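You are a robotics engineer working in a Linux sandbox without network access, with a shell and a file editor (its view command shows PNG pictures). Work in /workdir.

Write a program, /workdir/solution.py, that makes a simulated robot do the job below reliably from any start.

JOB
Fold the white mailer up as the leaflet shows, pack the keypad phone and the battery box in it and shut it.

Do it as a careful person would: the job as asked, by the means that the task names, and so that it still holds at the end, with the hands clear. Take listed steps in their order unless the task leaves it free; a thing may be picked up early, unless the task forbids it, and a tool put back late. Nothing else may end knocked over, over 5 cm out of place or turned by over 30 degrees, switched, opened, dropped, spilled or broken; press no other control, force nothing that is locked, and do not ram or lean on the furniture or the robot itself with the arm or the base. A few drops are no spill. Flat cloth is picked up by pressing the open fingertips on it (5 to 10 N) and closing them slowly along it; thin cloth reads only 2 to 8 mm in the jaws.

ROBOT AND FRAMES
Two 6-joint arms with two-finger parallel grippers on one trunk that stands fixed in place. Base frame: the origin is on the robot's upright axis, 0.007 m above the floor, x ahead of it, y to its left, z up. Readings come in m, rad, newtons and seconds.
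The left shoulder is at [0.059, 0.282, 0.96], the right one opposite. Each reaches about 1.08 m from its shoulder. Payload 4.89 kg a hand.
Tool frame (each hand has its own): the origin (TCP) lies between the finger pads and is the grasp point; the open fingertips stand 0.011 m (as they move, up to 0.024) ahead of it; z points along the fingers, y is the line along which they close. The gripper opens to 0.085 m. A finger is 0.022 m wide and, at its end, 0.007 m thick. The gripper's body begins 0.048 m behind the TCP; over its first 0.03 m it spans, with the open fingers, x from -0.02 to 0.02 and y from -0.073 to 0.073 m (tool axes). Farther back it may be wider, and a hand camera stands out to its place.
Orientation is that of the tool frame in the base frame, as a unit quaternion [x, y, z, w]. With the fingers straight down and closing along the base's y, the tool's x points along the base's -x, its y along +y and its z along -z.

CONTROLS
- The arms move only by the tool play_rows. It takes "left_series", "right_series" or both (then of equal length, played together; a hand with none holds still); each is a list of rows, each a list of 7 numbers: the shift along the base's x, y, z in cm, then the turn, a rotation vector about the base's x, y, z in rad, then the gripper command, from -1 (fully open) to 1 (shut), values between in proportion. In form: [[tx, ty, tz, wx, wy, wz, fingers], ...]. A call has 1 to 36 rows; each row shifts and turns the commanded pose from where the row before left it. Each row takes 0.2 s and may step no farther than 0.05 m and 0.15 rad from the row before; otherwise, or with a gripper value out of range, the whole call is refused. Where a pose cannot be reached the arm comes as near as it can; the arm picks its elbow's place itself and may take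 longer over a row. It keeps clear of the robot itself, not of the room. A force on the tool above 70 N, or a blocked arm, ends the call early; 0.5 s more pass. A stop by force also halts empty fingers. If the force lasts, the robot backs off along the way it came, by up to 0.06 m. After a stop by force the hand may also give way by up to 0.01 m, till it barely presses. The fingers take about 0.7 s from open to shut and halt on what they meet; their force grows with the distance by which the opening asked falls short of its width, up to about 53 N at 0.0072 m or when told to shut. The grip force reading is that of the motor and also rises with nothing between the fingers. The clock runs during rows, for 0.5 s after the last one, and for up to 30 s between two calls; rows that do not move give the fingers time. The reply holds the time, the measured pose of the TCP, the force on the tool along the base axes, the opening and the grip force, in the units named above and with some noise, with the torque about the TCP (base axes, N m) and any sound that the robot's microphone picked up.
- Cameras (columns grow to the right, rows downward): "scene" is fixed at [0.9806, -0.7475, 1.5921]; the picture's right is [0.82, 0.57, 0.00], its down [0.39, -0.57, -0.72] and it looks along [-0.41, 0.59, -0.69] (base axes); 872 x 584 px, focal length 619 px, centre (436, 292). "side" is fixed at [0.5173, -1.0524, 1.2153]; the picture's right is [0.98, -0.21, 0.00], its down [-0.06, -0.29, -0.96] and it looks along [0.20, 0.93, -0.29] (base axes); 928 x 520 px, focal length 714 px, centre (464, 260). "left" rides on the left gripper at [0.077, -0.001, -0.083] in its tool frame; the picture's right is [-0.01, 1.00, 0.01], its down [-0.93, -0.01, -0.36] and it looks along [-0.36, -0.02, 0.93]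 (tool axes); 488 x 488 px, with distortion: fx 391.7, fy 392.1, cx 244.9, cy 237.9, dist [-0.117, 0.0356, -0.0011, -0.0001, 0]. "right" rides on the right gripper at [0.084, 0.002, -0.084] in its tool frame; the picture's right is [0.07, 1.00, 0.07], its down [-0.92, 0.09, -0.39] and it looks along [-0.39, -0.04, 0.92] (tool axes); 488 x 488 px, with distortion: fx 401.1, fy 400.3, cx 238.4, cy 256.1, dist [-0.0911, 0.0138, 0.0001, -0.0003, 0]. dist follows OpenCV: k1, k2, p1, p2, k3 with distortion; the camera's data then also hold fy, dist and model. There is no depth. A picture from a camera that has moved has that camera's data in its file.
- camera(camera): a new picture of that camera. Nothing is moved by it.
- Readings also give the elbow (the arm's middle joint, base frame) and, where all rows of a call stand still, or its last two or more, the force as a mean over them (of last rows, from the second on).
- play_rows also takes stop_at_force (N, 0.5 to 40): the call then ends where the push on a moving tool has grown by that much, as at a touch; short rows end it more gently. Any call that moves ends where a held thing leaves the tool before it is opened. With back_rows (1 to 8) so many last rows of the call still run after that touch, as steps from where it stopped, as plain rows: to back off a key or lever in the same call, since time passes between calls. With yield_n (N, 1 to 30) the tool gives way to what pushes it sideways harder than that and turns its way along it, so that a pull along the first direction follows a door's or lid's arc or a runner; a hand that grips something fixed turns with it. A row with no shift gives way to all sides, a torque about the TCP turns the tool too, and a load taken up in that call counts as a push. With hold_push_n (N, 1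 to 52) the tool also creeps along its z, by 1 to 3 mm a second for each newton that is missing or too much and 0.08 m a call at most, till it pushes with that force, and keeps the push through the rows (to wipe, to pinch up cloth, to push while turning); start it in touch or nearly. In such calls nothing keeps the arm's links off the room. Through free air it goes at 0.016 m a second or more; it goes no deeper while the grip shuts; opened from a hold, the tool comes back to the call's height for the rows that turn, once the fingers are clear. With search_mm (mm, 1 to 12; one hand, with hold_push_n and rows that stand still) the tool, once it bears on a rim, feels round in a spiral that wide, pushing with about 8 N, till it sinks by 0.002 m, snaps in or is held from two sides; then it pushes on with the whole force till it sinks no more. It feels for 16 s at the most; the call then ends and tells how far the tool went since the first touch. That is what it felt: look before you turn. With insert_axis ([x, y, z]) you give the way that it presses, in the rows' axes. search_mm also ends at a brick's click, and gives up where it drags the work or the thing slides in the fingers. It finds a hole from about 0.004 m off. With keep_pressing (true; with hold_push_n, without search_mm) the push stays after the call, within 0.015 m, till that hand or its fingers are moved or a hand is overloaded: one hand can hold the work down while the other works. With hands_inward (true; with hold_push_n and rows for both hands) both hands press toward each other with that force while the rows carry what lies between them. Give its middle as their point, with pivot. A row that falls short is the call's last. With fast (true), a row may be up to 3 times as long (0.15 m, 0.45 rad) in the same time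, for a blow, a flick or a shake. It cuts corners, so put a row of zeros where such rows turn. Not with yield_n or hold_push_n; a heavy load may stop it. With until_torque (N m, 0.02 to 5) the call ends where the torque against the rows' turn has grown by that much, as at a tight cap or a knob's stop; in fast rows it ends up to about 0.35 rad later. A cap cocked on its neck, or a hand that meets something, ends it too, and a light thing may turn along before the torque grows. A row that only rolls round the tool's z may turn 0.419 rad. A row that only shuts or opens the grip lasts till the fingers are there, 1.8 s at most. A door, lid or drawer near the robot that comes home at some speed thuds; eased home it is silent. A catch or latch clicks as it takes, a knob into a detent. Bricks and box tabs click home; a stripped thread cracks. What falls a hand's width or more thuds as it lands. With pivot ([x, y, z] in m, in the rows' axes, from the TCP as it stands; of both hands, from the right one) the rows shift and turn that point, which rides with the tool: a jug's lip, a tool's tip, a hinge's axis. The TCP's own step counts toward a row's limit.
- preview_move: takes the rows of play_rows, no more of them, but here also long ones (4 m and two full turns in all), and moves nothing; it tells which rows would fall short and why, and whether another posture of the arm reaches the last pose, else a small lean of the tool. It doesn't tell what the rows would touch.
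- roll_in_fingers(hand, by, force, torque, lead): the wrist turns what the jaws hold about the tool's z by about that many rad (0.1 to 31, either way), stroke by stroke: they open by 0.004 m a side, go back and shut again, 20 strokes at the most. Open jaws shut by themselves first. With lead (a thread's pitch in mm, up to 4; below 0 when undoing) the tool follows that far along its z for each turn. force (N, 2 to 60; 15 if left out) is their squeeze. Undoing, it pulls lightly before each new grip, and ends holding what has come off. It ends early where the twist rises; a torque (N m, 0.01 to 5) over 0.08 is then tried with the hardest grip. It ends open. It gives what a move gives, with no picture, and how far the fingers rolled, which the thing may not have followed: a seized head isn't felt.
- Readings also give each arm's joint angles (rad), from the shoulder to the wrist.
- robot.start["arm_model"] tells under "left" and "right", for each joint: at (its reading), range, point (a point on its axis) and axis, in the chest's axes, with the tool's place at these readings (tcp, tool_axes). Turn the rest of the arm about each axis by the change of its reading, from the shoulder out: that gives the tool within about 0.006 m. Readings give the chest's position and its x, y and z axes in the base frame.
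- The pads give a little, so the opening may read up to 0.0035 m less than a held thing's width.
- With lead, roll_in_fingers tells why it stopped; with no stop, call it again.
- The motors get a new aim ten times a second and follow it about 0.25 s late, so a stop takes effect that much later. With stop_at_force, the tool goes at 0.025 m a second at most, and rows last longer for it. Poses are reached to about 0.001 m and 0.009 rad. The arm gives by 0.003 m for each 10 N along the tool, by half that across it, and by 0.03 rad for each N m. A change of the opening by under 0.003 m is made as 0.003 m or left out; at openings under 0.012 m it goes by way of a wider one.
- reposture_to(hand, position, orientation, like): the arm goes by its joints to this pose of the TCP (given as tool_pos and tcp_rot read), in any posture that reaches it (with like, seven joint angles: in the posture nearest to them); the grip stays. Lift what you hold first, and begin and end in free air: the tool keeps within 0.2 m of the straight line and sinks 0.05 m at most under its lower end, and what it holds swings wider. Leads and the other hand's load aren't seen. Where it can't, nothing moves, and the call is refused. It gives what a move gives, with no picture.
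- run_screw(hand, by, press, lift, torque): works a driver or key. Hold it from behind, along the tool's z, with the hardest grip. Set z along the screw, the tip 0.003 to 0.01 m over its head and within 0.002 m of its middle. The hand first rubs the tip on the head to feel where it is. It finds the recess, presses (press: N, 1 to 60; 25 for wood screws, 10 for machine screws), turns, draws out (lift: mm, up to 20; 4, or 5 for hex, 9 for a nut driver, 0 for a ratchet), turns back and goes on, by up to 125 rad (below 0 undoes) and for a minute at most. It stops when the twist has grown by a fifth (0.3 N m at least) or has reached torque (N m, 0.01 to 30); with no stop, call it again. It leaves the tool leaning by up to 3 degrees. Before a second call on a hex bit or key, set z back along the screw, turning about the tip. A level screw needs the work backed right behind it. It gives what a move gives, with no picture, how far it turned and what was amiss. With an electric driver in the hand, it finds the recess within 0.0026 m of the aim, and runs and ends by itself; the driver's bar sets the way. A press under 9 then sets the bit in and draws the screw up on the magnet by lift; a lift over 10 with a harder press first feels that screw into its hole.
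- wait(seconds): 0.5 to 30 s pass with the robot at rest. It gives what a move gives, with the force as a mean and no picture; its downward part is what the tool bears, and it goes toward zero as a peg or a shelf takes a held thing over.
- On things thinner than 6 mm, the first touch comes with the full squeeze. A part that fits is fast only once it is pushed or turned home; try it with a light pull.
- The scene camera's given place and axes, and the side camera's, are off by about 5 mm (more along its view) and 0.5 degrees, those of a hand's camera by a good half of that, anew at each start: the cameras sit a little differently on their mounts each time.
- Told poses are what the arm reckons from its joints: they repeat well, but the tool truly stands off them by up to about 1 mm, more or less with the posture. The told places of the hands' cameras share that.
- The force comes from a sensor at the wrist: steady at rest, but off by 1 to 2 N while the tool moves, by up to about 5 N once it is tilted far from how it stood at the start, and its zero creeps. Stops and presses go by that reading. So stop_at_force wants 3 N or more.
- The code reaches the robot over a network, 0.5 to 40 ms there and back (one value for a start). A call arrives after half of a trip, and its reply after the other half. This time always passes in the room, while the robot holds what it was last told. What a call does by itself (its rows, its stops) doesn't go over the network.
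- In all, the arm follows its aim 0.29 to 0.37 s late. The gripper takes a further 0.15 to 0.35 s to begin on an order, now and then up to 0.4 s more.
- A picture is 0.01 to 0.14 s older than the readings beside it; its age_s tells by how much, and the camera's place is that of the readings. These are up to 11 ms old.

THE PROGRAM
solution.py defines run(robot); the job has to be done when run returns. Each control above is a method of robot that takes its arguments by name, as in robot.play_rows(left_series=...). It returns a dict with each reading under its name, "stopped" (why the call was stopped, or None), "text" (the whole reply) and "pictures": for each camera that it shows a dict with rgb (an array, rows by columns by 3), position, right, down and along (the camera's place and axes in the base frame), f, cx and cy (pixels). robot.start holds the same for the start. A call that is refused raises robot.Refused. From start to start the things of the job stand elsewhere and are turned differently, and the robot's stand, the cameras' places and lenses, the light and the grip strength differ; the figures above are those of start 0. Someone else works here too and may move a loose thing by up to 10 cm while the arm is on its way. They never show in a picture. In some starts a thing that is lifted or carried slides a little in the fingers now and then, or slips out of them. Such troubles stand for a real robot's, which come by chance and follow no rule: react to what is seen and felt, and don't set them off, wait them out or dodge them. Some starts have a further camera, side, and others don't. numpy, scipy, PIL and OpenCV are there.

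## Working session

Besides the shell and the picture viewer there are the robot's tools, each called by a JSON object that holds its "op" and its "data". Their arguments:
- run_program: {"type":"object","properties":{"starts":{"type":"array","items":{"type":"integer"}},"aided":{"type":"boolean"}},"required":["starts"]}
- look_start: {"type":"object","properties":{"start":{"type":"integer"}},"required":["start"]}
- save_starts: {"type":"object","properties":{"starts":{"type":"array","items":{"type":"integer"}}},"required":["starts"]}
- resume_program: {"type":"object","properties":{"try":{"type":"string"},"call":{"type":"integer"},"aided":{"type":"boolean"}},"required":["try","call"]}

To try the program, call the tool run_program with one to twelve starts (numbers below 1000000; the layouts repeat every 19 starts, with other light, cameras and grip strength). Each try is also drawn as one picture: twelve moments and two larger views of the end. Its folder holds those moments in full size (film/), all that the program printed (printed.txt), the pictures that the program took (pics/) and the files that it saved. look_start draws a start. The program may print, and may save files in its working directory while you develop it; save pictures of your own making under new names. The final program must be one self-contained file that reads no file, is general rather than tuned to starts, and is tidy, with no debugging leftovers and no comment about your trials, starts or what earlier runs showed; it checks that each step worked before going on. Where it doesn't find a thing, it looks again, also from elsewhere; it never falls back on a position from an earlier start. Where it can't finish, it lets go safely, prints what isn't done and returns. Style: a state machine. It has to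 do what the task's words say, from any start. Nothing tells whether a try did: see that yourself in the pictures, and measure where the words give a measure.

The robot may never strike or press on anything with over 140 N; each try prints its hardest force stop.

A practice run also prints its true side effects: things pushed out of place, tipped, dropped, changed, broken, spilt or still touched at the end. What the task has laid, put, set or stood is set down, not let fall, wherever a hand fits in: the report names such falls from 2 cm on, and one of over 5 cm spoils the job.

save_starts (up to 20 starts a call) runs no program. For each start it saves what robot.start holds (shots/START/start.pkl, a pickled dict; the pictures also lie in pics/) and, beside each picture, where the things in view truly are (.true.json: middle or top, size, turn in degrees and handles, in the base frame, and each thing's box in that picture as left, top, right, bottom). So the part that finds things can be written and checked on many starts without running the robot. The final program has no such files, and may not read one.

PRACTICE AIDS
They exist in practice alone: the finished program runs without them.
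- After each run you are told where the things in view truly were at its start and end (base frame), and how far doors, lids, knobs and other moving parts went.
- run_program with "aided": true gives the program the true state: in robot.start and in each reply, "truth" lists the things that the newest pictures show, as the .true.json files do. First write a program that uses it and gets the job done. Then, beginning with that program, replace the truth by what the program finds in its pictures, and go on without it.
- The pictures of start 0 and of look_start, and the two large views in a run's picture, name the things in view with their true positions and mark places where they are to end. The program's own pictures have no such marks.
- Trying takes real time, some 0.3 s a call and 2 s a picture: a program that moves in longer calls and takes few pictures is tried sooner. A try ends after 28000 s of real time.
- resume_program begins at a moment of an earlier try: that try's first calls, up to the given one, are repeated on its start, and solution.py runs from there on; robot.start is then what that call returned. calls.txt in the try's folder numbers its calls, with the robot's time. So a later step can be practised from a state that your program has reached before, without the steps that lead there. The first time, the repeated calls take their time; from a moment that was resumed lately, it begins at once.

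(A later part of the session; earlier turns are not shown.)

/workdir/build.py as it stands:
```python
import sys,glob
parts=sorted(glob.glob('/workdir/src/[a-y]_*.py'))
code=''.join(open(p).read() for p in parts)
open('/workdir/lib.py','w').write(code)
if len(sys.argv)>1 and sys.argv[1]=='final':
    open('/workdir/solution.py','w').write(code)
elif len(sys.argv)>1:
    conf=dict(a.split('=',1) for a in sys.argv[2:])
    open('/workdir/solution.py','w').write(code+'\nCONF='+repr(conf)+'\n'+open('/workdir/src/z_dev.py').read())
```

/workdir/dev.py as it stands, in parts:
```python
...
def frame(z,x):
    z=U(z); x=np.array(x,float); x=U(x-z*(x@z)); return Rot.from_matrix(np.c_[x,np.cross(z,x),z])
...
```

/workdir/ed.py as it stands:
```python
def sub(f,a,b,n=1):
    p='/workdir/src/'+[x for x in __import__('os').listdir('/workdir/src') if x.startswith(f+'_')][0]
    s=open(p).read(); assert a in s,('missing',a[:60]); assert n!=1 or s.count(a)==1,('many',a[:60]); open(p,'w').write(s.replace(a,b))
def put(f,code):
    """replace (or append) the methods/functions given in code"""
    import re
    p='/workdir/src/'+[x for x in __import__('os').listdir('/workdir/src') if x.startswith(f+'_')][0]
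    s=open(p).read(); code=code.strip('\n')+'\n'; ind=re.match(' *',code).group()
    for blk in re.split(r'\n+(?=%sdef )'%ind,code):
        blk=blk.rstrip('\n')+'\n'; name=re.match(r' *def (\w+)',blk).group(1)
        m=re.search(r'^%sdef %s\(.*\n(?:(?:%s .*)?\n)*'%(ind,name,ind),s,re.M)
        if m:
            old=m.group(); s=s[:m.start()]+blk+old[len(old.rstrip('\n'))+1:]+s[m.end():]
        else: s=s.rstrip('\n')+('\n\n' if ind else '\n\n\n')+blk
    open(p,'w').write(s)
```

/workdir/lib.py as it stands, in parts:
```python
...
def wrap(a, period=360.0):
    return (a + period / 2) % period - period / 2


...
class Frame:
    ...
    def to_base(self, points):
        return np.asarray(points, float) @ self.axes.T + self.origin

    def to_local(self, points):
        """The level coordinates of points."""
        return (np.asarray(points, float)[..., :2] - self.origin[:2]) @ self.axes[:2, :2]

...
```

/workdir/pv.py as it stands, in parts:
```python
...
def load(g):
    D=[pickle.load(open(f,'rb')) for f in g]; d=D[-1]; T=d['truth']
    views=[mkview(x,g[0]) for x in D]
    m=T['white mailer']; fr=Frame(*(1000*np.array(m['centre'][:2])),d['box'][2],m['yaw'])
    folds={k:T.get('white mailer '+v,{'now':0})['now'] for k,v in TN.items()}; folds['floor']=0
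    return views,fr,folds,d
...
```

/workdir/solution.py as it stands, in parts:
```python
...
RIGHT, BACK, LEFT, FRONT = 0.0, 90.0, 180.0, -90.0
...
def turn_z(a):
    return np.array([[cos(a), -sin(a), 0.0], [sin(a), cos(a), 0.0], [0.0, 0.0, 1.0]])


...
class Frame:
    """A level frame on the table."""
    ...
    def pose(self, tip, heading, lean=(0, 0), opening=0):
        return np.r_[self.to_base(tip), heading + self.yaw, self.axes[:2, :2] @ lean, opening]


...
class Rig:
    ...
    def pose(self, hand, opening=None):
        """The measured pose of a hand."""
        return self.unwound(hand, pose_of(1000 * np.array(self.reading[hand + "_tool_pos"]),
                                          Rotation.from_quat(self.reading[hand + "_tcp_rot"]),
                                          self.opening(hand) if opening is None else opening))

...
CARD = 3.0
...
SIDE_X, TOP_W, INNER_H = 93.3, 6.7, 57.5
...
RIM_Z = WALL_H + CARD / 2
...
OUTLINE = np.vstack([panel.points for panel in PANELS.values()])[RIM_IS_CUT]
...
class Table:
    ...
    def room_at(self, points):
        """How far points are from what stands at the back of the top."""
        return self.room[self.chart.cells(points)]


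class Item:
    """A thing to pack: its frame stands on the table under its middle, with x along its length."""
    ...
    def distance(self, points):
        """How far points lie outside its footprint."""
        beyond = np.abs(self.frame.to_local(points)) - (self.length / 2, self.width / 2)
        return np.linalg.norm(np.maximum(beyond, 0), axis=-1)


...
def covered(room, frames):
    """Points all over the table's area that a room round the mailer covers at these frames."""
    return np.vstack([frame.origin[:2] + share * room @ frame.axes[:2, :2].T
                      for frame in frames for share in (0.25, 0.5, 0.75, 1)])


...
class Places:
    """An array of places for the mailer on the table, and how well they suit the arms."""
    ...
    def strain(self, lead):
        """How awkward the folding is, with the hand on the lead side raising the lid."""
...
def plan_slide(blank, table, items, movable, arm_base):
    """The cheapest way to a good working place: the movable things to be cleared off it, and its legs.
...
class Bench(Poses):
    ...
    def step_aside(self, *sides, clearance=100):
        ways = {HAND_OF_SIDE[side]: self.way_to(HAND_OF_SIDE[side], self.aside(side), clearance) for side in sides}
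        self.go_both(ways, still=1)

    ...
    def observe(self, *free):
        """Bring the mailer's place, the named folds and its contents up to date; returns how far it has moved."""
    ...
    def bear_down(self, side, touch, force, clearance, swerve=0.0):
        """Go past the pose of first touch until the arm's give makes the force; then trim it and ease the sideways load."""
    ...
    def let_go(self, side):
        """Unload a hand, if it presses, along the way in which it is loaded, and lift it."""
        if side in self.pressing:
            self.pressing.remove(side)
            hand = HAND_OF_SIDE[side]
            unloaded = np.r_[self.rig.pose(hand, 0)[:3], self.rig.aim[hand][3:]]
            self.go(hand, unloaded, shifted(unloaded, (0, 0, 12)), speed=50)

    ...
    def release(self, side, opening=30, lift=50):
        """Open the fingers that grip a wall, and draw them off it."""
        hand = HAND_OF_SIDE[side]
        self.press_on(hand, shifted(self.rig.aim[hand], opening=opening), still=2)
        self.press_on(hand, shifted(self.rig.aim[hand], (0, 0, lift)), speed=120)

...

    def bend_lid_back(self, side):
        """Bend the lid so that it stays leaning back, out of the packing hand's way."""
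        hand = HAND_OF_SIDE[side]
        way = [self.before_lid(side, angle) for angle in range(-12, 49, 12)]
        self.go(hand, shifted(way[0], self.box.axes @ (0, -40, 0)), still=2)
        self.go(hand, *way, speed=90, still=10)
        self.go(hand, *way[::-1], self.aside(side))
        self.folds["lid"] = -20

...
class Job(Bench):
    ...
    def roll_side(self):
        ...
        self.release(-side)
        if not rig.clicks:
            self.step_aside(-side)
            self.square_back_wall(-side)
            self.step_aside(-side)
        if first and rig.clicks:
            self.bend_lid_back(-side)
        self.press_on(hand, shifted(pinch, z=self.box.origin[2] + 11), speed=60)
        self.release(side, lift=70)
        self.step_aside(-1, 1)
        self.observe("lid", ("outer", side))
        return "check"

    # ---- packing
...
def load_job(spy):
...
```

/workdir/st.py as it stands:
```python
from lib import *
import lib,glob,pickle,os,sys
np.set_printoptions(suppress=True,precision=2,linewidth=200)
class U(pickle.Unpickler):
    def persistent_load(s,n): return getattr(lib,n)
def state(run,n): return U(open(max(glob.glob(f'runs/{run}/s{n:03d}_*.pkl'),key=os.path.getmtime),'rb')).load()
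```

```bash
cd /workdir && cat > /tmp/e.py <<'EOF'
import sys; sys.path.insert(0,'/workdir')
from ed import *
sub('h','''        self.release(side, lift=70)
        self.step_aside(-1, 1)
''','''        self.release(side, lift=70)
        self.step_aside(-1, 1)
        if not first:
            self.level_wall_top(-side)
''')
sub('g','''    def bend_lid_back(self''','''    def level_wall_top(self, side):
        """Press the inner edge of a rolled wall's top, which leaning ears may have kept from going fully home."""
        self.bear_down(side, self.box.pose((side * (SIDE_X - TOP_W + 1), -8, RIM_Z + CARD / 2), FRONT), 22, 110)
        self.let_go(side)
        self.step_aside(side)

    def bend_lid_back(self''')
EOF
python3 /tmp/e.py; grep -n '^==' runs/064_start22/log.txt | grep -A3 roll_side; cat > exp.py <<'EOF'
def experiment(spy):
    job=load_job(spy); rig=job.rig
    job.level_wall_top(-1); job.observe("lid")
EOF
python3 build.py dev exp=exp.py load=064_start24:$(grep '^== pack' runs/064_start24/log.txt | head -1 | cut -d' ' -f3); tail -c 9000 solution.py | grep -a CONF= ; grep -a '^CONF=' solution.py; cat mk_lay.py t_leaf.py
```

```text
254:== roll_side 285
286:== check 319
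287:== roll_side 319
308:== check 342
309:== pack 342
348:== check 385
CONF={'exp': 'exp.py', 'load': '064_start24:287'}
CONF={'exp': 'exp.py', 'load': '064_start24:287'}
from lib import *
import pickle,json
out={}
for i in range(19):
    s=pickle.load(open(f'shots/{i}/start.pkl','rb'))
    V={c:View(c,s['pictures'][c],np.zeros(6)) for c in s['pictures']}
    f,sup=find_blank(V['scene'],(660,720,780))
    vs=[V['scene'],V['side']]
    f,_,sup=fit_mailer(vs,f,{},reaches=(25,16,8,4,2),height=True,mounts=[v.mount for v in vs])
    tb=Table(vs,f); T={}
    for c in V: T.update({t['name']:t for t in (lambda j:j if isinstance(j,list) else j['things'])(json.load(open(f'shots/{i}/pics/000_{c}.true.json')))})
    items={k:Item(Frame(*1000*np.array(T[n]['centre'][:2]),f.origin[2],T[n]['yaw']+90),1000*T[n]['size'][1],1000*T[n]['size'][0]) for k,n in(('phone','keypad phone'),('battery box','battery box'))}
    s['pictures']={c:None for c in s['pictures']}
    out[i]=dict(start=s,box=f,table=tb,items=items)
    print(i,f"normal {tb.edges[0].yaw+90:.0f} dist {-tb.edges[0].to_local((0,0,0))[1]:.0f} z {f.origin[2]:.0f} chest {s['chest position'][2]} blank {f.origin[:2].round()} depth {tb.edges[0].to_local(f.origin)[1]:.0f} yaw {wrap(f.yaw-tb.edges[0].yaw):.0f}")
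pickle.dump(out,open('lay.pkl','wb'))
print(s['arm_model']['left'])
from maps import *
from st import *
import re
ims=[]
runs=sorted(glob.glob('runs/053_*')+glob.glob('runs/063_*'),key=lambda r:int(r.split('start')[1]))
for r in runs:
    i=int(r.split('start')[1])%19
    d=U(open(sorted(glob.glob(f'{r}/s*_plan.pkl'))[0],'rb')).load(); L[i].update(box=d['box'],table=d['table'],items=d['items']); tb=d['table']
    im,rig=base(i)
    cl,legs=plan_slide(d['box'],tb,d['items'],list(d['items']),rig.arm_base); frames=[d['box']]+[f for _,fr in legs for f in fr]; g=frames[-1]
    m=re.search(r'LEAF\((-?\d+),(-?\d+) (-?\d+)',open(r+'/log.txt').read())
    o=g.to_base(np.c_[OUTLINE,0*OUTLINE[:,0]]); s=''
    if m:
        x,y,a=map(int,m.groups()); e=Frame(x,y,0,a).to_base([(-210,-96,0),(210,-96,0)])[:,:2]
        s=f'true {distance_to_segment(o[:,:2],e[0],e[1]).min():.0f} way {min(distance_to_segment(f.to_base(np.c_[OUTLINE,0*OUTLINE[:,0]])[:,:2],e[0],e[1]).min() for f in frames):.0f} room@edge {tb.room_at(np.linspace(e[0],e[1],8)).round()}'
        cv2.line(im,*[tuple(map(int,p)) for p in px(e)],(0,255,255),1)
    blank(im,g,(255,0,0)); P=Places(*g.origin[:2],g.yaw,tb,rig.arm_base)
    print(r[5:],len(cl),[('d' if c is None else 'c')+str(len(fr)) for c,fr in legs],g.origin[:2].round(),round(wrap(g.yaw)),'strain',min(int(P.strain(s)) for s in(-1,1)),'room',tb.room_at(o).min().round(),s)
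    if str(i) in sys.argv[1:]: ims.append(cv2.resize(im,None,fx=2,fy=2))
if ims: save(ims,min(2,len(ims)))
```

```bash
cd /workdir && cat > t_mc.py <<'EOF'
from st import *
runs=sorted(glob.glob('runs/053_*')+glob.glob('runs/063_*'),key=lambda r:int(r.split('start')[1]))
D={}
for r in runs: D[int(r.split('start')[1])]=U(open(sorted(glob.glob(f'{r}/s*_plan.pkl'))[0],'rb')).load()
if __name__=='__main__':
  for i,d in D.items():
    tb=d['table']; e=tb.edges[0]; b=d['box']; x0=e.to_local(b.origin)[0]
    print(i,f"n {e.yaw+90:.0f} robot {(e.to_local((0,0,0))-(x0,0)).round()} blank depth {e.to_local(b.origin)[1]:.0f} mid {e.to_local(b.to_base((0,79,0)))[1]:.0f} yaw {wrap(b.yaw-e.yaw):.0f} ends",[int(e.to_local(k.origin)[0]-x0) for k in tb.edges[1:]],[(*(e.to_local(it.frame.origin)-(x0,0)).astype(int).tolist(),int(wrap(it.frame.yaw-e.yaw,180))) for it in d['items'].values()])
EOF
python3 t_mc.py; python3 build.py dev exp=exp.py load=064_start22:342
```

```text
0 n 43 robot [-399. -357.] blank depth 195 mid 189 yaw -94 ends [-376, 543] [(357, 221, -77), (-169, 327, -51)]
1 n 38 robot [-582. -247.] blank depth 181 mid 231 yaw 51 ends [-465, 451] [(-345, 138, -17), (289, 90, 50)]
2 n 32 robot [-414. -387.] blank depth 214 mid 268 yaw -47 ends [-486, 433] [(-335, 310, 52), (274, 168, -57)]
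3 n 8 robot [-491. -240.] blank depth 246 mid 170 yaw -165 ends [-463, 456] [(324, 191, -57), (-395, 136, -6)]
4 n 58 robot [-462. -321.] blank depth 148 mid 224 yaw 14 ends [-424, 495] [(356, 223, 66), (-358, 337, 74)]
5 n 10 robot [-636. -337.] blank depth 150 mid 83 yaw -148 ends [-521, 398] [(-407, 338, 86), (256, 329, 34)]
6 n -8 robot [ 108. -362.] blank depth 177 mid 254 yaw -12 ends [-392, 527] [(-280, 218, 41), (336, 306, 42)]
7 n 32 robot [-492. -375.] blank depth 181 mid 204 yaw 73 ends [-454, 465] [(-307, 126, 13), (329, 323, -46)]
8 n 34 robot [-611. -266.] blank depth 194 mid 154 yaw 120 ends [-551, 368] [(-353, 231, 70), (278, 261, 39)]
9 n 44 robot [-370. -327.] blank depth 143 mid 213 yaw -26 ends [-427, 492] [(-218, 102, 82), (363, 109, -52)]
10 n 52 robot [-450. -353.] blank depth 247 mid 187 yaw 140 ends [-425, 494] [(316, 217, -85), (-349, 335, 46)]
11 n 44 robot [-475. -369.] blank depth 176 mid 246 yaw 28 ends [-458, 464] [(-287, 330, -89), (343, 136, 69)]
12 n 38 robot [-633. -310.] blank depth 184 mid 242 yaw 42 ends [-616, 303] [(208, 151, 79), (-379, 254, -28)]
13 n 37 robot [-562. -200.] blank depth 98 mid 177 yaw 0 ends [-538, 381] [(-358, 181, 53), (248, 322, 31)]
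14 n 32 robot [-584. -235.] blank depth 173 mid 235 yaw 39 ends [-490, 429] [(-295, 154, -19), (308, 227, 5)]
15 n 30 robot [-345. -346.] blank depth 284 mid 205 yaw 180 ends [-412, 507] [(265, 187, 26), (-327, 212, 74)]
16 n 56 robot [-388. -372.] blank depth 220 mid 274 yaw -46 ends [-391, 528] [(343, 242, -65), (-229, 74, -56)]
17 n 40 robot [-696. -197.] blank depth 179 mid 113 yaw 146 ends [-595, 324] [(-468, 220, -68), (261, 105, -85)]
18 n 42 robot [-463. -352.] blank depth 145 mid 217 yaw 25 ends [-506, 416] [(-423, 121, 73), (204, 74, 47)]
```

{"op": "resume_program", "data": {"try": "064_start22", "call": 342, "aided": true}}

```text
start 22: the program ran to its end; ended at 720 s after 9 calls; force stops 0; side effects: none; picture: runs/069_start22/film.png
truly, at the start (base frame, m): white mailer middle [0.553, -0.416, 0.745], turned 114.0 degrees; keypad phone middle [0.547, -0.746, 0.752], turned -49.0 degrees; white mailer inside top [0.55, -0.418, 0.747], turned 114.0 degrees; battery box middle [0.386, -0.04, 0.753], turned -178.0 degrees; white mailer right inner wall middle [0.478, -0.244, 0.745], turned to 0.0 degrees (shut 90.0, open 0.0); white mailer lid middle [0.402, -0.482, 0.745], turned to -0.0 degrees (shut 90.0, open 0.0); white mailer back wall middle [0.477, -0.45, 0.745], turned to -0.0 degrees (shut 90.0, open 0.0); white mailer right wall top middle [0.491, -0.273, 0.745], turned to 0.0 degrees (shut 90.0, open 0.0); white mailer tuck flap middle [0.33, -0.514, 0.745], turned to -0.0 degrees (shut 90.0, open 0.0); white mailer left lid wing middle [0.443, -0.577, 0.745], turned to 0.0 degrees (shut 90.0, open 0.0); white mailer right lid wing middle [0.36, -0.388, 0.745], turned to 0.0 degrees (shut 90.0, open 0.0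); white mailer left back ear middle [0.523, -0.553, 0.745], turned to 0.0 degrees (shut 90.0, open 0.0); white mailer right back ear middle [0.432, -0.345, 0.745], turned to 0.0 degrees (shut 90.0, open 0.0); white mailer right outer wall middle [0.504, -0.303, 0.745], turned to -0.0 degrees (shut 90.0, open 0.0); white mailer right front ear middle [0.583, -0.279, 0.745], turned to -0.0 degrees (shut 90.0, open 0.0); white mailer left outer wall middle [0.602, -0.529, 0.745], turned to -0.0 degrees (shut 90.0, open 0.0)
truly, at the end (base frame, m): white mailer middle [0.528, -0.075, 0.745], turned -60.0 degrees; keypad phone middle [0.547, -0.746, 0.752], turned -49.0 degrees; white mailer inside top [0.532, -0.073, 0.747], turned -60.0 degrees; battery box middle [0.439, -0.688, 0.753], turned 112.0 degrees; white mailer right lid wing middle [0.642, -0.13, 0.854], turned to 1.3 degrees (shut 90.0, open 0.0); white mailer left lid wing middle [0.539, 0.05, 0.854], turned to 1.1 degrees (shut 90.0, open 0.0); white mailer right wall top middle [0.573, -0.154, 0.804], turned to 93.5 degrees (shut 90.0, open 0.0); white mailer left wall top middle [0.484, 0.003, 0.804], turned to 87.0 degrees (shut 90.0, open 0.0); white mailer tuck flap middle [0.613, -0.027, 0.927], turned to 1.1 degrees (shut 90.0, open 0.0); white mailer right outer wall middle [0.575, -0.157, 0.775], turned to 89.5 degrees (shut 90.0, open 0.0); white mailer left outer wall middle [0.482, 0.006, 0.775], turned to 89.5 degrees (shut 90.0, open 0.0); white mailer right inner wall middle [0.571, -0.15, 0.775], turned to 85.7 degrees (shut 90.0, open 0.0); white mailer left inner wall middle [0.485, 0.0, 0.775], turned to 92.3 degrees (shut 90.0, open 0.0); white mailer right back ear middle [0.599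, -0.139, 0.774], turned to 89.5 degrees (shut 90.0, open 0.0); white mailer lid middle [0.591, -0.04, 0.854], turned to -18.9 degrees (shut 90.0, open 0.0); white mailer front wall middle [0.481, -0.102, 0.774], turned to 90.0 degrees (shut 90.0, open 0.0)
truly, parts that move: white mailer right inner wall turns from 90 (shut) to 0 (open) degrees: 0 at the start, 0 to 106.5 on the way, 85.7 at the end; white mailer lid turns from 90 (shut) to 0 (open) degrees: -0 at the start, -40.3 to 8.2 on the way, -18.9 at the end; white mailer back wall turns from 90 (shut) to 0 (open) degrees: -0 at the start, -0 to 143.8 on the way, 89.3 at the end; white mailer right wall top turns from 90 (shut) to 0 (open) degrees: 0 at the start, 0 to 98 on the way, 93.5 at the end; white mailer tuck flap turns from 90 (shut) to 0 (open) degrees: -0 at the start, -0 to 1.8 on the way, 1.1 at the end; white mailer left lid wing turns from 90 (shut) to 0 (open) degrees: 0 at the start, 0 to 4.6 on the way, 1.1 at the end; white mailer right lid wing turns from 90 (shut) to 0 (open) degrees: 0 at the start, 0 to 3.6 on the way, 1.3 at the end; white mailer left back ear turns from 90 (shut) to 0 (open) degrees: 0 at the start, -16.9 to 160 on the way, 89.8 at the end
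```

```bash
cd /workdir && cat $(ls -d runs/*|tail -1)/log.txt | cut -c1-190
```

```text
begin 22:11:51
#343 t713 bear_down L(-87,-8,96) e(1,0,-1) F(0,0,0) box(1,0,2 0/0) F=90 B=89 L=-19 T=1 lfe=90 lbe=90 lo=90 lt=82 rt=94 li=97 ri=86 lw=1
#344 t716 bear_down L(-86,-8,62) e(2,0,9) F(-2,-3,23) lo=90 lt=87 li=93
#345 t716 bear_down L(-86,-8,61) e(2,1,9) F(-3,0,22) lt=88 li=92
#346 t718 let_go L(-85,-8,74) e(1,0,0) F(0,0,0) lo=90 lt=87
#347 t720 step_aside L(-200,-40,270) e(0,0,0) F(0,-1,0) rfe=90 rbe=90 ro=90 rw=1
> obs sup 0.90 2.2s err [-0.4 -0. ] -0.3 L=-19/-19
real 14 22:12:04
```

```bash
cd /workdir; rm -rf src_v9; cp -r src src_v9; python3 build.py final && python3 -m pyflakes solution.py; wc solution.py; cat > t_mc2.py <<'EOF'
from t_mc import *
rng=np.random.default_rng(int(sys.argv[1])); out=[]
for k in range(int(sys.argv[2])):
    i=int(rng.choice(list(D))); d=D[i]; tb=d['table']; e=tb.edges[0]; z=d['box'].origin[2]; ab=d['rig'].arm_base
    xm=np.mean([e.to_local(q.origin)[0] for q in tb.edges[1:]])
    while True:
        yaw=rng.uniform(0,360); mid=e.to_base((xm+rng.uniform(-70,110),rng.uniform(100,275),0)); b=Frame(*(mid-turn_z(yaw)@(0,79,0))[:2],z,yaw)
        pts=covered(OUTLINE,[b])
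        if tb.room_at(pts).min()>8: break
    items={}; s=rng.choice([-1,1])
    for n,sg in zip(d['items'],(s,-s)):
        while True:
            it=Item(Frame(*e.to_base((xm+sg*rng.uniform(230,400),rng.uniform(70,340),0))[:2],z,rng.uniform(0,180)),d['items'][n].length,d['items'][n].width)
            if it.distance(pts).min()>15 and tb.room_at(it.frame.origin)>50 and min(np.linalg.norm(it.frame.origin[:2]-v) for v in ab.values())<1000: break
        items[n]=it
    cl,legs=plan_slide(b,tb,items,list(items),ab); frames=[b]+[f for _,fr in legs for f in fr]; g=frames[-1]; P=Places(*g.origin[:2],g.yaw,tb,ab)
    gap=min([it.distance(covered(OUTLINE,frames)).min() for n,it in items.items() if n not in cl],default=99)
    print(k,i,len(cl),[('d' if c is None else 'c')+str(len(fr)) for c,fr in legs],g.origin[:2].round(),round(wrap(g.yaw)),'strain',min(int(P.strain(s)) for s in(-1,1)),'room',int(tb.room_at(covered(OUTLINE,frames)).min()),'item',int(gap),flush=True)
EOF
nohup python3 t_mc2.py 1 150 > mc.txt 2>&1 &
```

```text
 1865 10885 91543 solution.py
python3.13: No module named pyflakes
```

{"op": "run_program", "data": {"starts": [100,101,102,103,104,105,106,107,108,109,110,111]}}

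```text
start 100: the program ran to its end; ended at 944 s after 465 calls; force stops 0; side effects: none; picture: runs/070_start100/film.png
truly, at the start (base frame, m): white mailer middle [0.593, -0.541, 0.732], turned 132.0 degrees; keypad phone middle [0.706, -0.107, 0.739], turned 97.0 degrees; white mailer inside top [0.59, -0.544, 0.733], turned 132.0 degrees; battery box middle [0.815, -0.754, 0.74], turned 47.0 degrees; white mailer right back ear middle [0.456, -0.512, 0.732], turned to 0.0 degrees (shut 90.0, open 0.0); white mailer right outer wall middle [0.51, -0.45, 0.732], turned to -0.0 degrees (shut 90.0, open 0.0); white mailer back wall middle [0.531, -0.597, 0.732], turned to -0.0 degrees (shut 90.0, open 0.0); white mailer right lid wing middle [0.401, -0.576, 0.732], turned to 0.0 degrees (shut 90.0, open 0.0); white mailer right wall top middle [0.488, -0.426, 0.732], turned to 0.0 degrees (shut 90.0, open 0.0); white mailer lid middle [0.471, -0.652, 0.732], turned to -0.0 degrees (shut 90.0, open 0.0); white mailer right inner wall middle [0.466, -0.402, 0.732], turned to 0.0 degrees (shut 90.0, open 0.0); white mailer right front ear middle [0.577, -0.402, 0.732], turned to -0.0 degrees (shut 90.0, open 0.0); white mailer front wall middle [0.654, -0.485, 0.732], turned to 0.0 degrees (shut 90.0, open 0.0); white mailer tuck flap middle [0.413, -0.705, 0.732], turned to -0.0 degrees (shut 90.0, open 0.0); white mailer left back ear middle [0.609, -0.68, 0.732], turned to 0.0 degrees (shut 90.0, open 0.0); white mailer left lid wing middle [0.54, -0.729, 0.732], turned to 0.0 degrees (shut 90.0, open 0.0)
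truly, at the end (base frame, m): white mailer left wall top middle [0.57, -0.066, 0.791], turned to 88.9 degrees (shut 90.0, open 0.0); white mailer right wall top middle [0.609, -0.242, 0.791], turned to 93.4 degrees (shut 90.0, open 0.0); white mailer left outer wall middle [0.569, -0.063, 0.762], turned to 89.5 degrees (shut 90.0, open 0.0); white mailer left lid wing middle [0.573, -0.075, 0.767], turned to 92.9 degrees (shut 90.0, open 0.0); white mailer right outer wall middle [0.609, -0.245, 0.762], turned to 89.5 degrees (shut 90.0, open 0.0); white mailer right lid wing middle [0.607, -0.232, 0.767], turned to 94.1 degrees (shut 90.0, open 0.0); white mailer left inner wall middle [0.571, -0.07, 0.762], turned to 90.4 degrees (shut 90.0, open 0.0); white mailer right inner wall middle [0.608, -0.238, 0.762], turned to 85.9 degrees (shut 90.0, open 0.0); white mailer lid middle [0.59, -0.154, 0.789], turned to 91.4 degrees (shut 90.0, open 0.0); white mailer front wall middle [0.536, -0.166, 0.761], turned to 89.3 degrees (shut 90.0, open 0.0); white mailer tuck flap middle [0.539, -0.165, 0.76], turned to 88.1 degrees (shut 90.0, open 0.0); white mailer back wall middle [0.641, -0.143, 0.762], turned to 91.1 degrees (shut 90.0, open 0.0); leaflet middle [0.981, -0.4, 0.863], turned -74.0 degrees
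truly, parts that move: white mailer right back ear turns from 90 (shut) to 0 (open) degrees: 0 at the start, -19.6 to 158.7 on the way, 89.5 at the end; white mailer right outer wall turns from 90 (shut) to 0 (open) degrees: -0 at the start, -0.1 to 90.5 on the way, 89.5 at the end; white mailer back wall turns from 90 (shut) to 0 (open) degrees: -0 at the start, -0 to 144.9 on the way, 91.1 at the end; white mailer right lid wing turns from 90 (shut) to 0 (open) degrees: 0 at the start, 0 to 162.7 on the way, 94.1 at the end; white mailer right wall top turns from 90 (shut) to 0 (open) degrees: 0 at the start, 0 to 98.9 on the way, 93.4 at the end; white mailer lid turns from 90 (shut) to 0 (open) degrees: -0 at the start, -43.6 to 91.5 on the way, 91.4 at the end; white mailer right inner wall turns from 90 (shut) to 0 (open) degrees: 0 at the start, 0 to 106.9 on the way, 85.9 at the end; white mailer right front ear turns from 90 (shut) to 0 (open) degrees: -0 at the start, -23.9 to 160.8 on the way, 89.5 at the end
The mailer is folded, packed and shut.

start 101: the program ran to its end; ended at 735 s after 379 calls; force stops 0; side effects: none; picture: runs/070_start101/film.png
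truly, at the start (base frame, m): white mailer middle [0.551, 0.033, 0.735], turned -110.0 degrees; keypad phone middle [0.63, 0.306, 0.741], turned 33.0 degrees; white mailer inside top [0.555, 0.032, 0.736], turned -110.0 degrees; battery box middle [0.631, -0.318, 0.743], turned -145.0 degrees; white mailer left inner wall middle [0.614, 0.211, 0.735], turned to 0.0 degrees (shut 90.0, open 0.0); white mailer left wall top middle [0.603, 0.18, 0.735], turned to 0.0 degrees (shut 90.0, open 0.0); white mailer left outer wall middle [0.592, 0.149, 0.735], turned to -0.0 degrees (shut 90.0, open 0.0); white mailer right lid wing middle [0.673, -0.12, 0.735], turned to 0.0 degrees (shut 90.0, open 0.0); white mailer right back ear middle [0.59, -0.101, 0.735], turned to 0.0 degrees (shut 90.0, open 0.0); white mailer right inner wall middle [0.488, -0.144, 0.735], turned to 0.0 degrees (shut 90.0, open 0.0); white mailer left back ear middle [0.666, 0.113, 0.735], turned to 0.0 degrees (shut 90.0, open 0.0); white mailer left front ear middle [0.512, 0.168, 0.735], turned to -0.0 degrees (shut 90.0, open 0.0); white mailer right wall top middle [0.499, -0.113, 0.735], turned to 0.0 degrees (shut 90.0, open 0.0); white mailer right outer wall middle [0.51, -0.083, 0.735], turned to -0.0 degrees (shut 90.0, open 0.0); white mailer left lid wing middle [0.742, 0.076, 0.735], turned to 0.0 degrees (shut 90.0, open 0.0); white mailer lid middle [0.707, -0.022, 0.735], turned to -0.0 degrees (shut 90.0, open 0.0)
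truly, at the end (base frame, m): white mailer left wall top middle [0.549, 0.085, 0.794], turned to 91.6 degrees (shut 90.0, open 0.0); white mailer right wall top middle [0.515, -0.092, 0.794], turned to 91.9 degrees (shut 90.0, open 0.0); white mailer right outer wall middle [0.515, -0.095, 0.765], turned to 89.5 degrees (shut 90.0, open 0.0); white mailer left outer wall middle [0.55, 0.088, 0.765], turned to 89.5 degrees (shut 90.0, open 0.0); white mailer left lid wing middle [0.549, 0.075, 0.77], turned to 93.6 degrees (shut 90.0, open 0.0); white mailer right lid wing middle [0.518, -0.083, 0.77], turned to 93.3 degrees (shut 90.0, open 0.0); white mailer left inner wall middle [0.549, 0.081, 0.765], turned to 87.7 degrees (shut 90.0, open 0.0); white mailer right inner wall middle [0.516, -0.088, 0.765], turned to 87.4 degrees (shut 90.0, open 0.0); white mailer lid middle [0.533, -0.004, 0.792], turned to 91.5 degrees (shut 90.0, open 0.0); white mailer front wall middle [0.479, 0.007, 0.764], turned to 89.4 degrees (shut 90.0, open 0.0); white mailer tuck flap middle [0.482, 0.006, 0.763], turned to 88.1 degrees (shut 90.0, open 0.0); white mailer back wall middle [0.585, -0.014, 0.765], turned to 91.0 degrees (shut 90.0, open 0.0)
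truly, parts that move: white mailer left inner wall turns from 90 (shut) to 0 (open) degrees: 0 at the start, 0 to 110.6 on the way, 87.7 at the end; white mailer left wall top turns from 90 (shut) to 0 (open) degrees: 0 at the start, 0 to 92.9 on the way, 91.6 at the end; white mailer left outer wall turns from 90 (shut) to 0 (open) degrees: -0 at the start, -0 to 90.5 on the way, 89.5 at the end; white mailer right lid wing turns from 90 (shut) to 0 (open) degrees: 0 at the start, 0 to 161.5 on the way, 93.3 at the end; white mailer right back ear turns from 90 (shut) to 0 (open) degrees: 0 at the start, -20.2 to 159 on the way, 89.5 at the end; white mailer right inner wall turns from 90 (shut) to 0 (open) degrees: 0 at the start, 0 to 109.1 on the way, 87.4 at the end; white mailer left back ear turns from 90 (shut) to 0 (open) degrees: 0 at the start, -20.2 to 159.6 on the way, 89.5 at the end; white mailer left front ear turns from 90 (shut) to 0 (open) degrees: -0 at the start, -25 to 162.4 on the way, 89.5 at the end
The mailer is folded, packed and shut.

start 102: the program ran to its end; ended at 890 s after 453 calls; force stops 0; side effects: none; picture: runs/070_start102/film.png
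truly, at the start (base frame, m): white mailer middle [0.731, -0.131, 0.75], turned 14.0 degrees; keypad phone middle [0.525, 0.102, 0.757], turned 46.0 degrees; white mailer inside top [0.73, -0.127, 0.752], turned 14.0 degrees; battery box middle [1.02, -0.339, 0.758], turned -15.0 degrees; white mailer tuck flap middle [0.672, 0.105, 0.75], turned to -0.0 degrees (shut 90.0, open 0.0); white mailer left lid wing middle [0.59, 0.005, 0.75], turned to 0.0 degrees (shut 90.0, open 0.0); white mailer left front ear middle [0.641, -0.239, 0.75], turned to -0.0 degrees (shut 90.0, open 0.0); white mailer lid middle [0.691, 0.029, 0.75], turned to -0.0 degrees (shut 90.0, open 0.0); white mailer front wall middle [0.751, -0.212, 0.75], turned to 0.0 degrees (shut 90.0, open 0.0); white mailer left back ear middle [0.601, -0.079, 0.75], turned to 0.0 degrees (shut 90.0, open 0.0); white mailer left wall top middle [0.58, -0.169, 0.75], turned to -0.0 degrees (shut 90.0, open 0.0); white mailer left outer wall middle [0.612, -0.161, 0.75], turned to -0.0 degrees (shut 90.0, open 0.0); white mailer back wall middle [0.711, -0.05, 0.75], turned to -0.0 degrees (shut 90.0, open 0.0); white mailer left inner wall middle [0.549, -0.177, 0.75], turned to -0.0 degrees (shut 90.0, open 0.0); white mailer right lid wing middle [0.791, 0.055, 0.75], turned to 0.0 degrees (shut 90.0, open 0.0); white mailer right front ear middle [0.861, -0.183, 0.75], turned to -0.0 degrees (shut 90.0, open 0.0)
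truly, at the end (base frame, m): white mailer left wall top middle [0.628, 0.114, 0.809], turned to 91.9 degrees (shut 90.0, open 0.0); white mailer right wall top middle [0.62, -0.066, 0.809], turned to 89.2 degrees (shut 90.0, open 0.0); white mailer left outer wall middle [0.628, 0.117, 0.78], turned to 89.5 degrees (shut 90.0, open 0.0); white mailer right outer wall middle [0.62, -0.069, 0.78], turned to 89.5 degrees (shut 90.0, open 0.0); white mailer left lid wing middle [0.629, 0.105, 0.785], turned to 93.8 degrees (shut 90.0, open 0.0); white mailer right lid wing middle [0.622, -0.057, 0.785], turned to 92.6 degrees (shut 90.0, open 0.0); white mailer right inner wall middle [0.62, -0.062, 0.78], turned to 90.1 degrees (shut 90.0, open 0.0); white mailer left inner wall middle [0.628, 0.11, 0.78], turned to 87.4 degrees (shut 90.0, open 0.0); white mailer lid middle [0.625, 0.024, 0.807], turned to 91.5 degrees (shut 90.0, open 0.0); white mailer front wall middle [0.57, 0.026, 0.779], turned to 89.3 degrees (shut 90.0, open 0.0); white mailer tuck flap middle [0.573, 0.026, 0.778], turned to 88.1 degrees (shut 90.0, open 0.0); white mailer back wall middle [0.678, 0.022, 0.78], turned to 91.1 degrees (shut 90.0, open 0.0)
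truly, parts that move: white mailer tuck flap turns from 90 (shut) to 0 (open) degrees: -0 at the start, -0.4 to 120.6 on the way, 88.1 at the end; white mailer left lid wing turns from 90 (shut) to 0 (open) degrees: 0 at the start, 0 to 162 on the way, 93.8 at the end; white mailer left front ear turns from 90 (shut) to 0 (open) degrees: -0 at the start, -22.2 to 159.7 on the way, 89.5 at the end; white mailer lid turns from 90 (shut) to 0 (open) degrees: -0 at the start, -43 to 91.5 on the way, 91.5 at the end; white mailer front wall turns from 90 (shut) to 0 (open) degrees: 0 at the start, 0 to 144.4 on the way, 89.3 at the end; white mailer left back ear turns from 90 (shut) to 0 (open) degrees: 0 at the start, -16.6 to 160.4 on the way, 89.5 at the end; white mailer left wall top turns from 90 (shut) to 0 (open) degrees: -0 at the start, -0 to 98.6 on the way, 91.9 at the end; white mailer left outer wall turns from 90 (shut) to 0 (open) degrees: -0 at the start, -0.1 to 90.5 on the way, 89.5 at the end
The mailer is folded, packed and shut.

start 103: the program ran to its end; ended at 861 s after 431 calls; force stops 0; side effects: none; picture: runs/070_start103/film.png
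truly, at the start (base frame, m): white mailer middle [0.725, -0.241, 0.745], turned 65.0 degrees; keypad phone middle [0.555, 0.069, 0.752], turned -75.0 degrees; white mailer inside top [0.721, -0.239, 0.747], turned 65.0 degrees; battery box middle [0.935, -0.427, 0.753], turned 74.0 degrees; white mailer right lid wing middle [0.618, -0.077, 0.745], turned to 0.0 degrees (shut 90.0, open 0.0); white mailer left inner wall middle [0.645, -0.412, 0.745], turned to 0.0 degrees (shut 90.0, open 0.0); white mailer tuck flap middle [0.504, -0.138, 0.745], turned to -0.0 degrees (shut 90.0, open 0.0); white mailer left wall top middle [0.659, -0.383, 0.745], turned to -0.0 degrees (shut 90.0, open 0.0); white mailer right back ear middle [0.698, -0.103, 0.745], turned to 0.0 degrees (shut 90.0, open 0.0); white mailer lid middle [0.575, -0.171, 0.745], turned to -0.0 degrees (shut 90.0, open 0.0); white mailer left outer wall middle [0.673, -0.353, 0.745], turned to -0.0 degrees (shut 90.0, open 0.0); white mailer left back ear middle [0.602, -0.31, 0.745], turned to 0.0 degrees (shut 90.0, open 0.0); white mailer left front ear middle [0.751, -0.379, 0.745], turned to -0.0 degrees (shut 90.0, open 0.0); white mailer back wall middle [0.649, -0.206, 0.745], turned to -0.0 degrees (shut 90.0, open 0.0); white mailer left lid wing middle [0.531, -0.265, 0.745], turned to 0.0 degrees (shut 90.0, open 0.0); white mailer right wall top middle [0.79, -0.1, 0.745], turned to 0.0 degrees (shut 90.0, open 0.0)
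truly, at the end (base frame, m): white mailer middle [0.577, -0.035, 0.745], turned -100.0 degrees; white mailer left wall top middle [0.593, 0.053, 0.804], turned to 93.2 degrees (shut 90.0, open 0.0); white mailer right wall top middle [0.561, -0.124, 0.804], turned to 91.8 degrees (shut 90.0, open 0.0); white mailer right front ear middle [0.531, -0.119, 0.774], turned to 89.5 degrees (shut 90.0, open 0.0); white mailer left outer wall middle [0.594, 0.057, 0.775], turned to 89.6 degrees (shut 90.0, open 0.0); white mailer right outer wall middle [0.561, -0.127, 0.775], turned to 89.5 degrees (shut 90.0, open 0.0); white mailer left lid wing middle [0.593, 0.044, 0.78], turned to 94.0 degrees (shut 90.0, open 0.0); white mailer right lid wing middle [0.564, -0.115, 0.78], turned to 93.7 degrees (shut 90.0, open 0.0); white mailer right inner wall middle [0.562, -0.12, 0.775], turned to 87.6 degrees (shut 90.0, open 0.0); white mailer left inner wall middle [0.593, 0.05, 0.775], turned to 86.1 degrees (shut 90.0, open 0.0); white mailer lid middle [0.578, -0.035, 0.802], turned to 91.5 degrees (shut 90.0, open 0.0); white mailer front wall middle [0.524, -0.026, 0.775], turned to 89.3 degrees (shut 90.0, open 0.0); white mailer tuck flap middle [0.527, -0.026, 0.774], turned to 88.1 degrees (shut 90.0, open 0.0); white mailer back wall middle [0.63, -0.045, 0.775], turned to 91.1 degrees (shut 90.0, open 0.0); leaflet middle [0.938, 0.076, 0.876], turned -49.0 degrees
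truly, parts that move: white mailer right lid wing turns from 90 (shut) to 0 (open) degrees: 0 at the start, 0 to 162.5 on the way, 93.7 at the end; white mailer left inner wall turns from 90 (shut) to 0 (open) degrees: 0 at the start, 0 to 106.4 on the way, 86.1 at the end; white mailer tuck flap turns from 90 (shut) to 0 (open) degrees: -0 at the start, -0.5 to 123.5 on the way, 88.1 at the end; white mailer left wall top turns from 90 (shut) to 0 (open) degrees: -0 at the start, -0 to 99 on the way, 93.2 at the end; white mailer right back ear turns from 90 (shut) to 0 (open) degrees: 0 at the start, -19.6 to 159.8 on the way, 89.5 at the end; white mailer lid turns from 90 (shut) to 0 (open) degrees: -0 at the start, -43.6 to 91.5 on the way, 91.5 at the end; white mailer left outer wall turns from 90 (shut) to 0 (open) degrees: -0 at the start, -0.1 to 90.4 on the way, 89.6 at the end; white mailer left back ear turns from 90 (shut) to 0 (open) degrees: 0 at the start, -19.6 to 157.5 on the way, 89.5 at the end
The mailer is folded, packed and shut.

start 104: the program ran to its end; ended at 800 s after 400 calls; force stops 0; side effects: none; picture: runs/070_start104/film.png
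truly, at the start (base frame, m): white mailer middle [0.593, 0.061, 0.743], turned -72.0 degrees; keypad phone middle [0.413, 0.19, 0.749], turned -54.0 degrees; white mailer inside top [0.597, 0.062, 0.744], turned -72.0 degrees; battery box middle [0.822, -0.224, 0.749], turned 171.0 degrees; white mailer left inner wall middle [0.536, 0.24, 0.743], turned to 0.0 degrees (shut 90.0, open 0.0); white mailer left wall top middle [0.546, 0.209, 0.743], turned to 0.0 degrees (shut 90.0, open 0.0); white mailer right inner wall middle [0.651, -0.118, 0.743], turned to 0.0 degrees (shut 90.0, open 0.0); white mailer left outer wall middle [0.556, 0.178, 0.743], turned to -0.0 degrees (shut 90.0, open 0.0); white mailer left back ear middle [0.637, 0.194, 0.743], turned to 0.0 degrees (shut 90.0, open 0.0); white mailer right wall top middle [0.641, -0.088, 0.743], turned to 0.0 degrees (shut 90.0, open 0.0); white mailer right front ear middle [0.55, -0.073, 0.743], turned to -0.0 degrees (shut 90.0, open 0.0); white mailer left front ear middle [0.48, 0.144, 0.743], turned to -0.0 degrees (shut 90.0, open 0.0); white mailer right outer wall middle [0.631, -0.056, 0.743], turned to -0.0 degrees (shut 90.0, open 0.0); white mailer left lid wing middle [0.72, 0.21, 0.743], turned to 0.0 degrees (shut 90.0, open 0.0); white mailer right back ear middle [0.706, -0.022, 0.743], turned to 0.0 degrees (shut 90.0, open 0.0); white mailer back wall middle [0.673, 0.086, 0.743], turned to -0.0 degrees (shut 90.0, open 0.0)
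truly, at the end (base frame, m): white mailer middle [0.624, 0.053, 0.743], turned -93.0 degrees; white mailer right inner wall middle [0.618, -0.087, 0.79], turned to 63.5 degrees (shut 90.0, open 0.0); white mailer left wall top middle [0.628, 0.143, 0.802], turned to 87.3 degrees (shut 90.0, open 0.0); white mailer right wall top middle [0.617, -0.099, 0.761], turned to 39.6 degrees (shut 90.0, open 0.0); white mailer left front ear middle [0.597, 0.144, 0.771], turned to 89.7 degrees (shut 90.0, open 0.0); white mailer left outer wall middle [0.628, 0.146, 0.772], turned to 89.5 degrees (shut 90.0, open 0.0); white mailer right front ear middle [0.589, -0.034, 0.771], turned to 94.3 degrees (shut 90.0, open 0.0); white mailer left lid wing middle [0.628, 0.133, 0.778], turned to 93.9 degrees (shut 90.0, open 0.0); white mailer right lid wing middle [0.621, -0.028, 0.778], turned to 93.1 degrees (shut 90.0, open 0.0); white mailer left inner wall middle [0.628, 0.139, 0.773], turned to 92.0 degrees (shut 90.0, open 0.0); white mailer right back ear middle [0.65, -0.038, 0.77], turned to 91.1 degrees (shut 90.0, open 0.0); white mailer right outer wall middle [0.618, -0.069, 0.751], turned to 15.6 degrees (shut 90.0, open 0.0); white mailer lid middle [0.624, 0.053, 0.799], turned to 91.5 degrees (shut 90.0, open 0.0); white mailer front wall middle [0.569, 0.055, 0.772], turned to 89.2 degrees (shut 90.0, open 0.0); white mailer tuck flap middle [0.573, 0.055, 0.771], turned to 88.1 degrees (shut 90.0, open 0.0); white mailer back wall middle [0.677, 0.051, 0.772], turned to 91.1 degrees (shut 90.0, open 0.0)
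truly, parts that move: white mailer left inner wall turns from 90 (shut) to 0 (open) degrees: 0 at the start, 0 to 110.7 on the way, 92 at the end; white mailer left wall top turns from 90 (shut) to 0 (open) degrees: 0 at the start, 0 to 88.6 on the way, 87.3 at the end; white mailer right inner wall turns from 90 (shut) to 0 (open) degrees: 0 at the start, 0 to 119 on the way, 63.5 at the end; white mailer left outer wall turns from 90 (shut) to 0 (open) degrees: -0 at the start, -0.1 to 90.5 on the way, 89.5 at the end; white mailer left back ear turns from 90 (shut) to 0 (open) degrees: 0 at the start, -21 to 159.7 on the way, 89.8 at the end; white mailer right wall top turns from 90 (shut) to 0 (open) degrees: 0 at the start, 0 to 74.8 on the way, 39.6 at the end; white mailer right front ear turns from 90 (shut) to 0 (open) degrees: -0 at the start, -21.5 to 163.9 on the way, 94.3 at the end; white mailer left front ear turns from 90 (shut) to 0 (open) degrees: -0 at the start, -21.5 to 163.5 on the way, 89.7 at the end
roll_side: the inner wall did not come down
The mailer is folded, packed and shut.

start 105: the program ran to its end; ended at 1032 s after 441 calls; force stops 1, the hardest at 70 N; side effects: none; picture: runs/070_start105/film.png
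truly, at the start (base frame, m): white mailer middle [0.727, 0.19, 0.749], turned 101.0 degrees; keypad phone middle [0.957, -0.03, 0.755], turned 146.0 degrees; white mailer inside top [0.723, 0.189, 0.75], turned 101.0 degrees; battery box middle [0.507, 0.475, 0.756], turned 99.0 degrees; white mailer left lid wing middle [0.585, 0.056, 0.749], turned to 0.0 degrees (shut 90.0, open 0.0); white mailer right lid wing middle [0.544, 0.259, 0.749], turned to 0.0 degrees (shut 90.0, open 0.0); white mailer left back ear middle [0.669, 0.063, 0.749], turned to 0.0 degrees (shut 90.0, open 0.0); white mailer right back ear middle [0.624, 0.285, 0.749], turned to 0.0 degrees (shut 90.0, open 0.0); white mailer left inner wall middle [0.764, 0.006, 0.749], turned to 0.0 degrees (shut 90.0, open 0.0); white mailer left wall top middle [0.758, 0.037, 0.749], turned to 0.0 degrees (shut 90.0, open 0.0); white mailer tuck flap middle [0.488, 0.142, 0.749], turned to -0.0 degrees (shut 90.0, open 0.0); white mailer right inner wall middle [0.69, 0.375, 0.749], turned to 0.0 degrees (shut 90.0, open 0.0); white mailer lid middle [0.565, 0.158, 0.749], turned to -0.0 degrees (shut 90.0, open 0.0); white mailer left outer wall middle [0.751, 0.069, 0.749], turned to -0.0 degrees (shut 90.0, open 0.0); white mailer right wall top middle [0.696, 0.343, 0.749], turned to 0.0 degrees (shut 90.0, open 0.0); white mailer right outer wall middle [0.703, 0.311, 0.749], turned to -0.0 degrees (shut 90.0, open 0.0)
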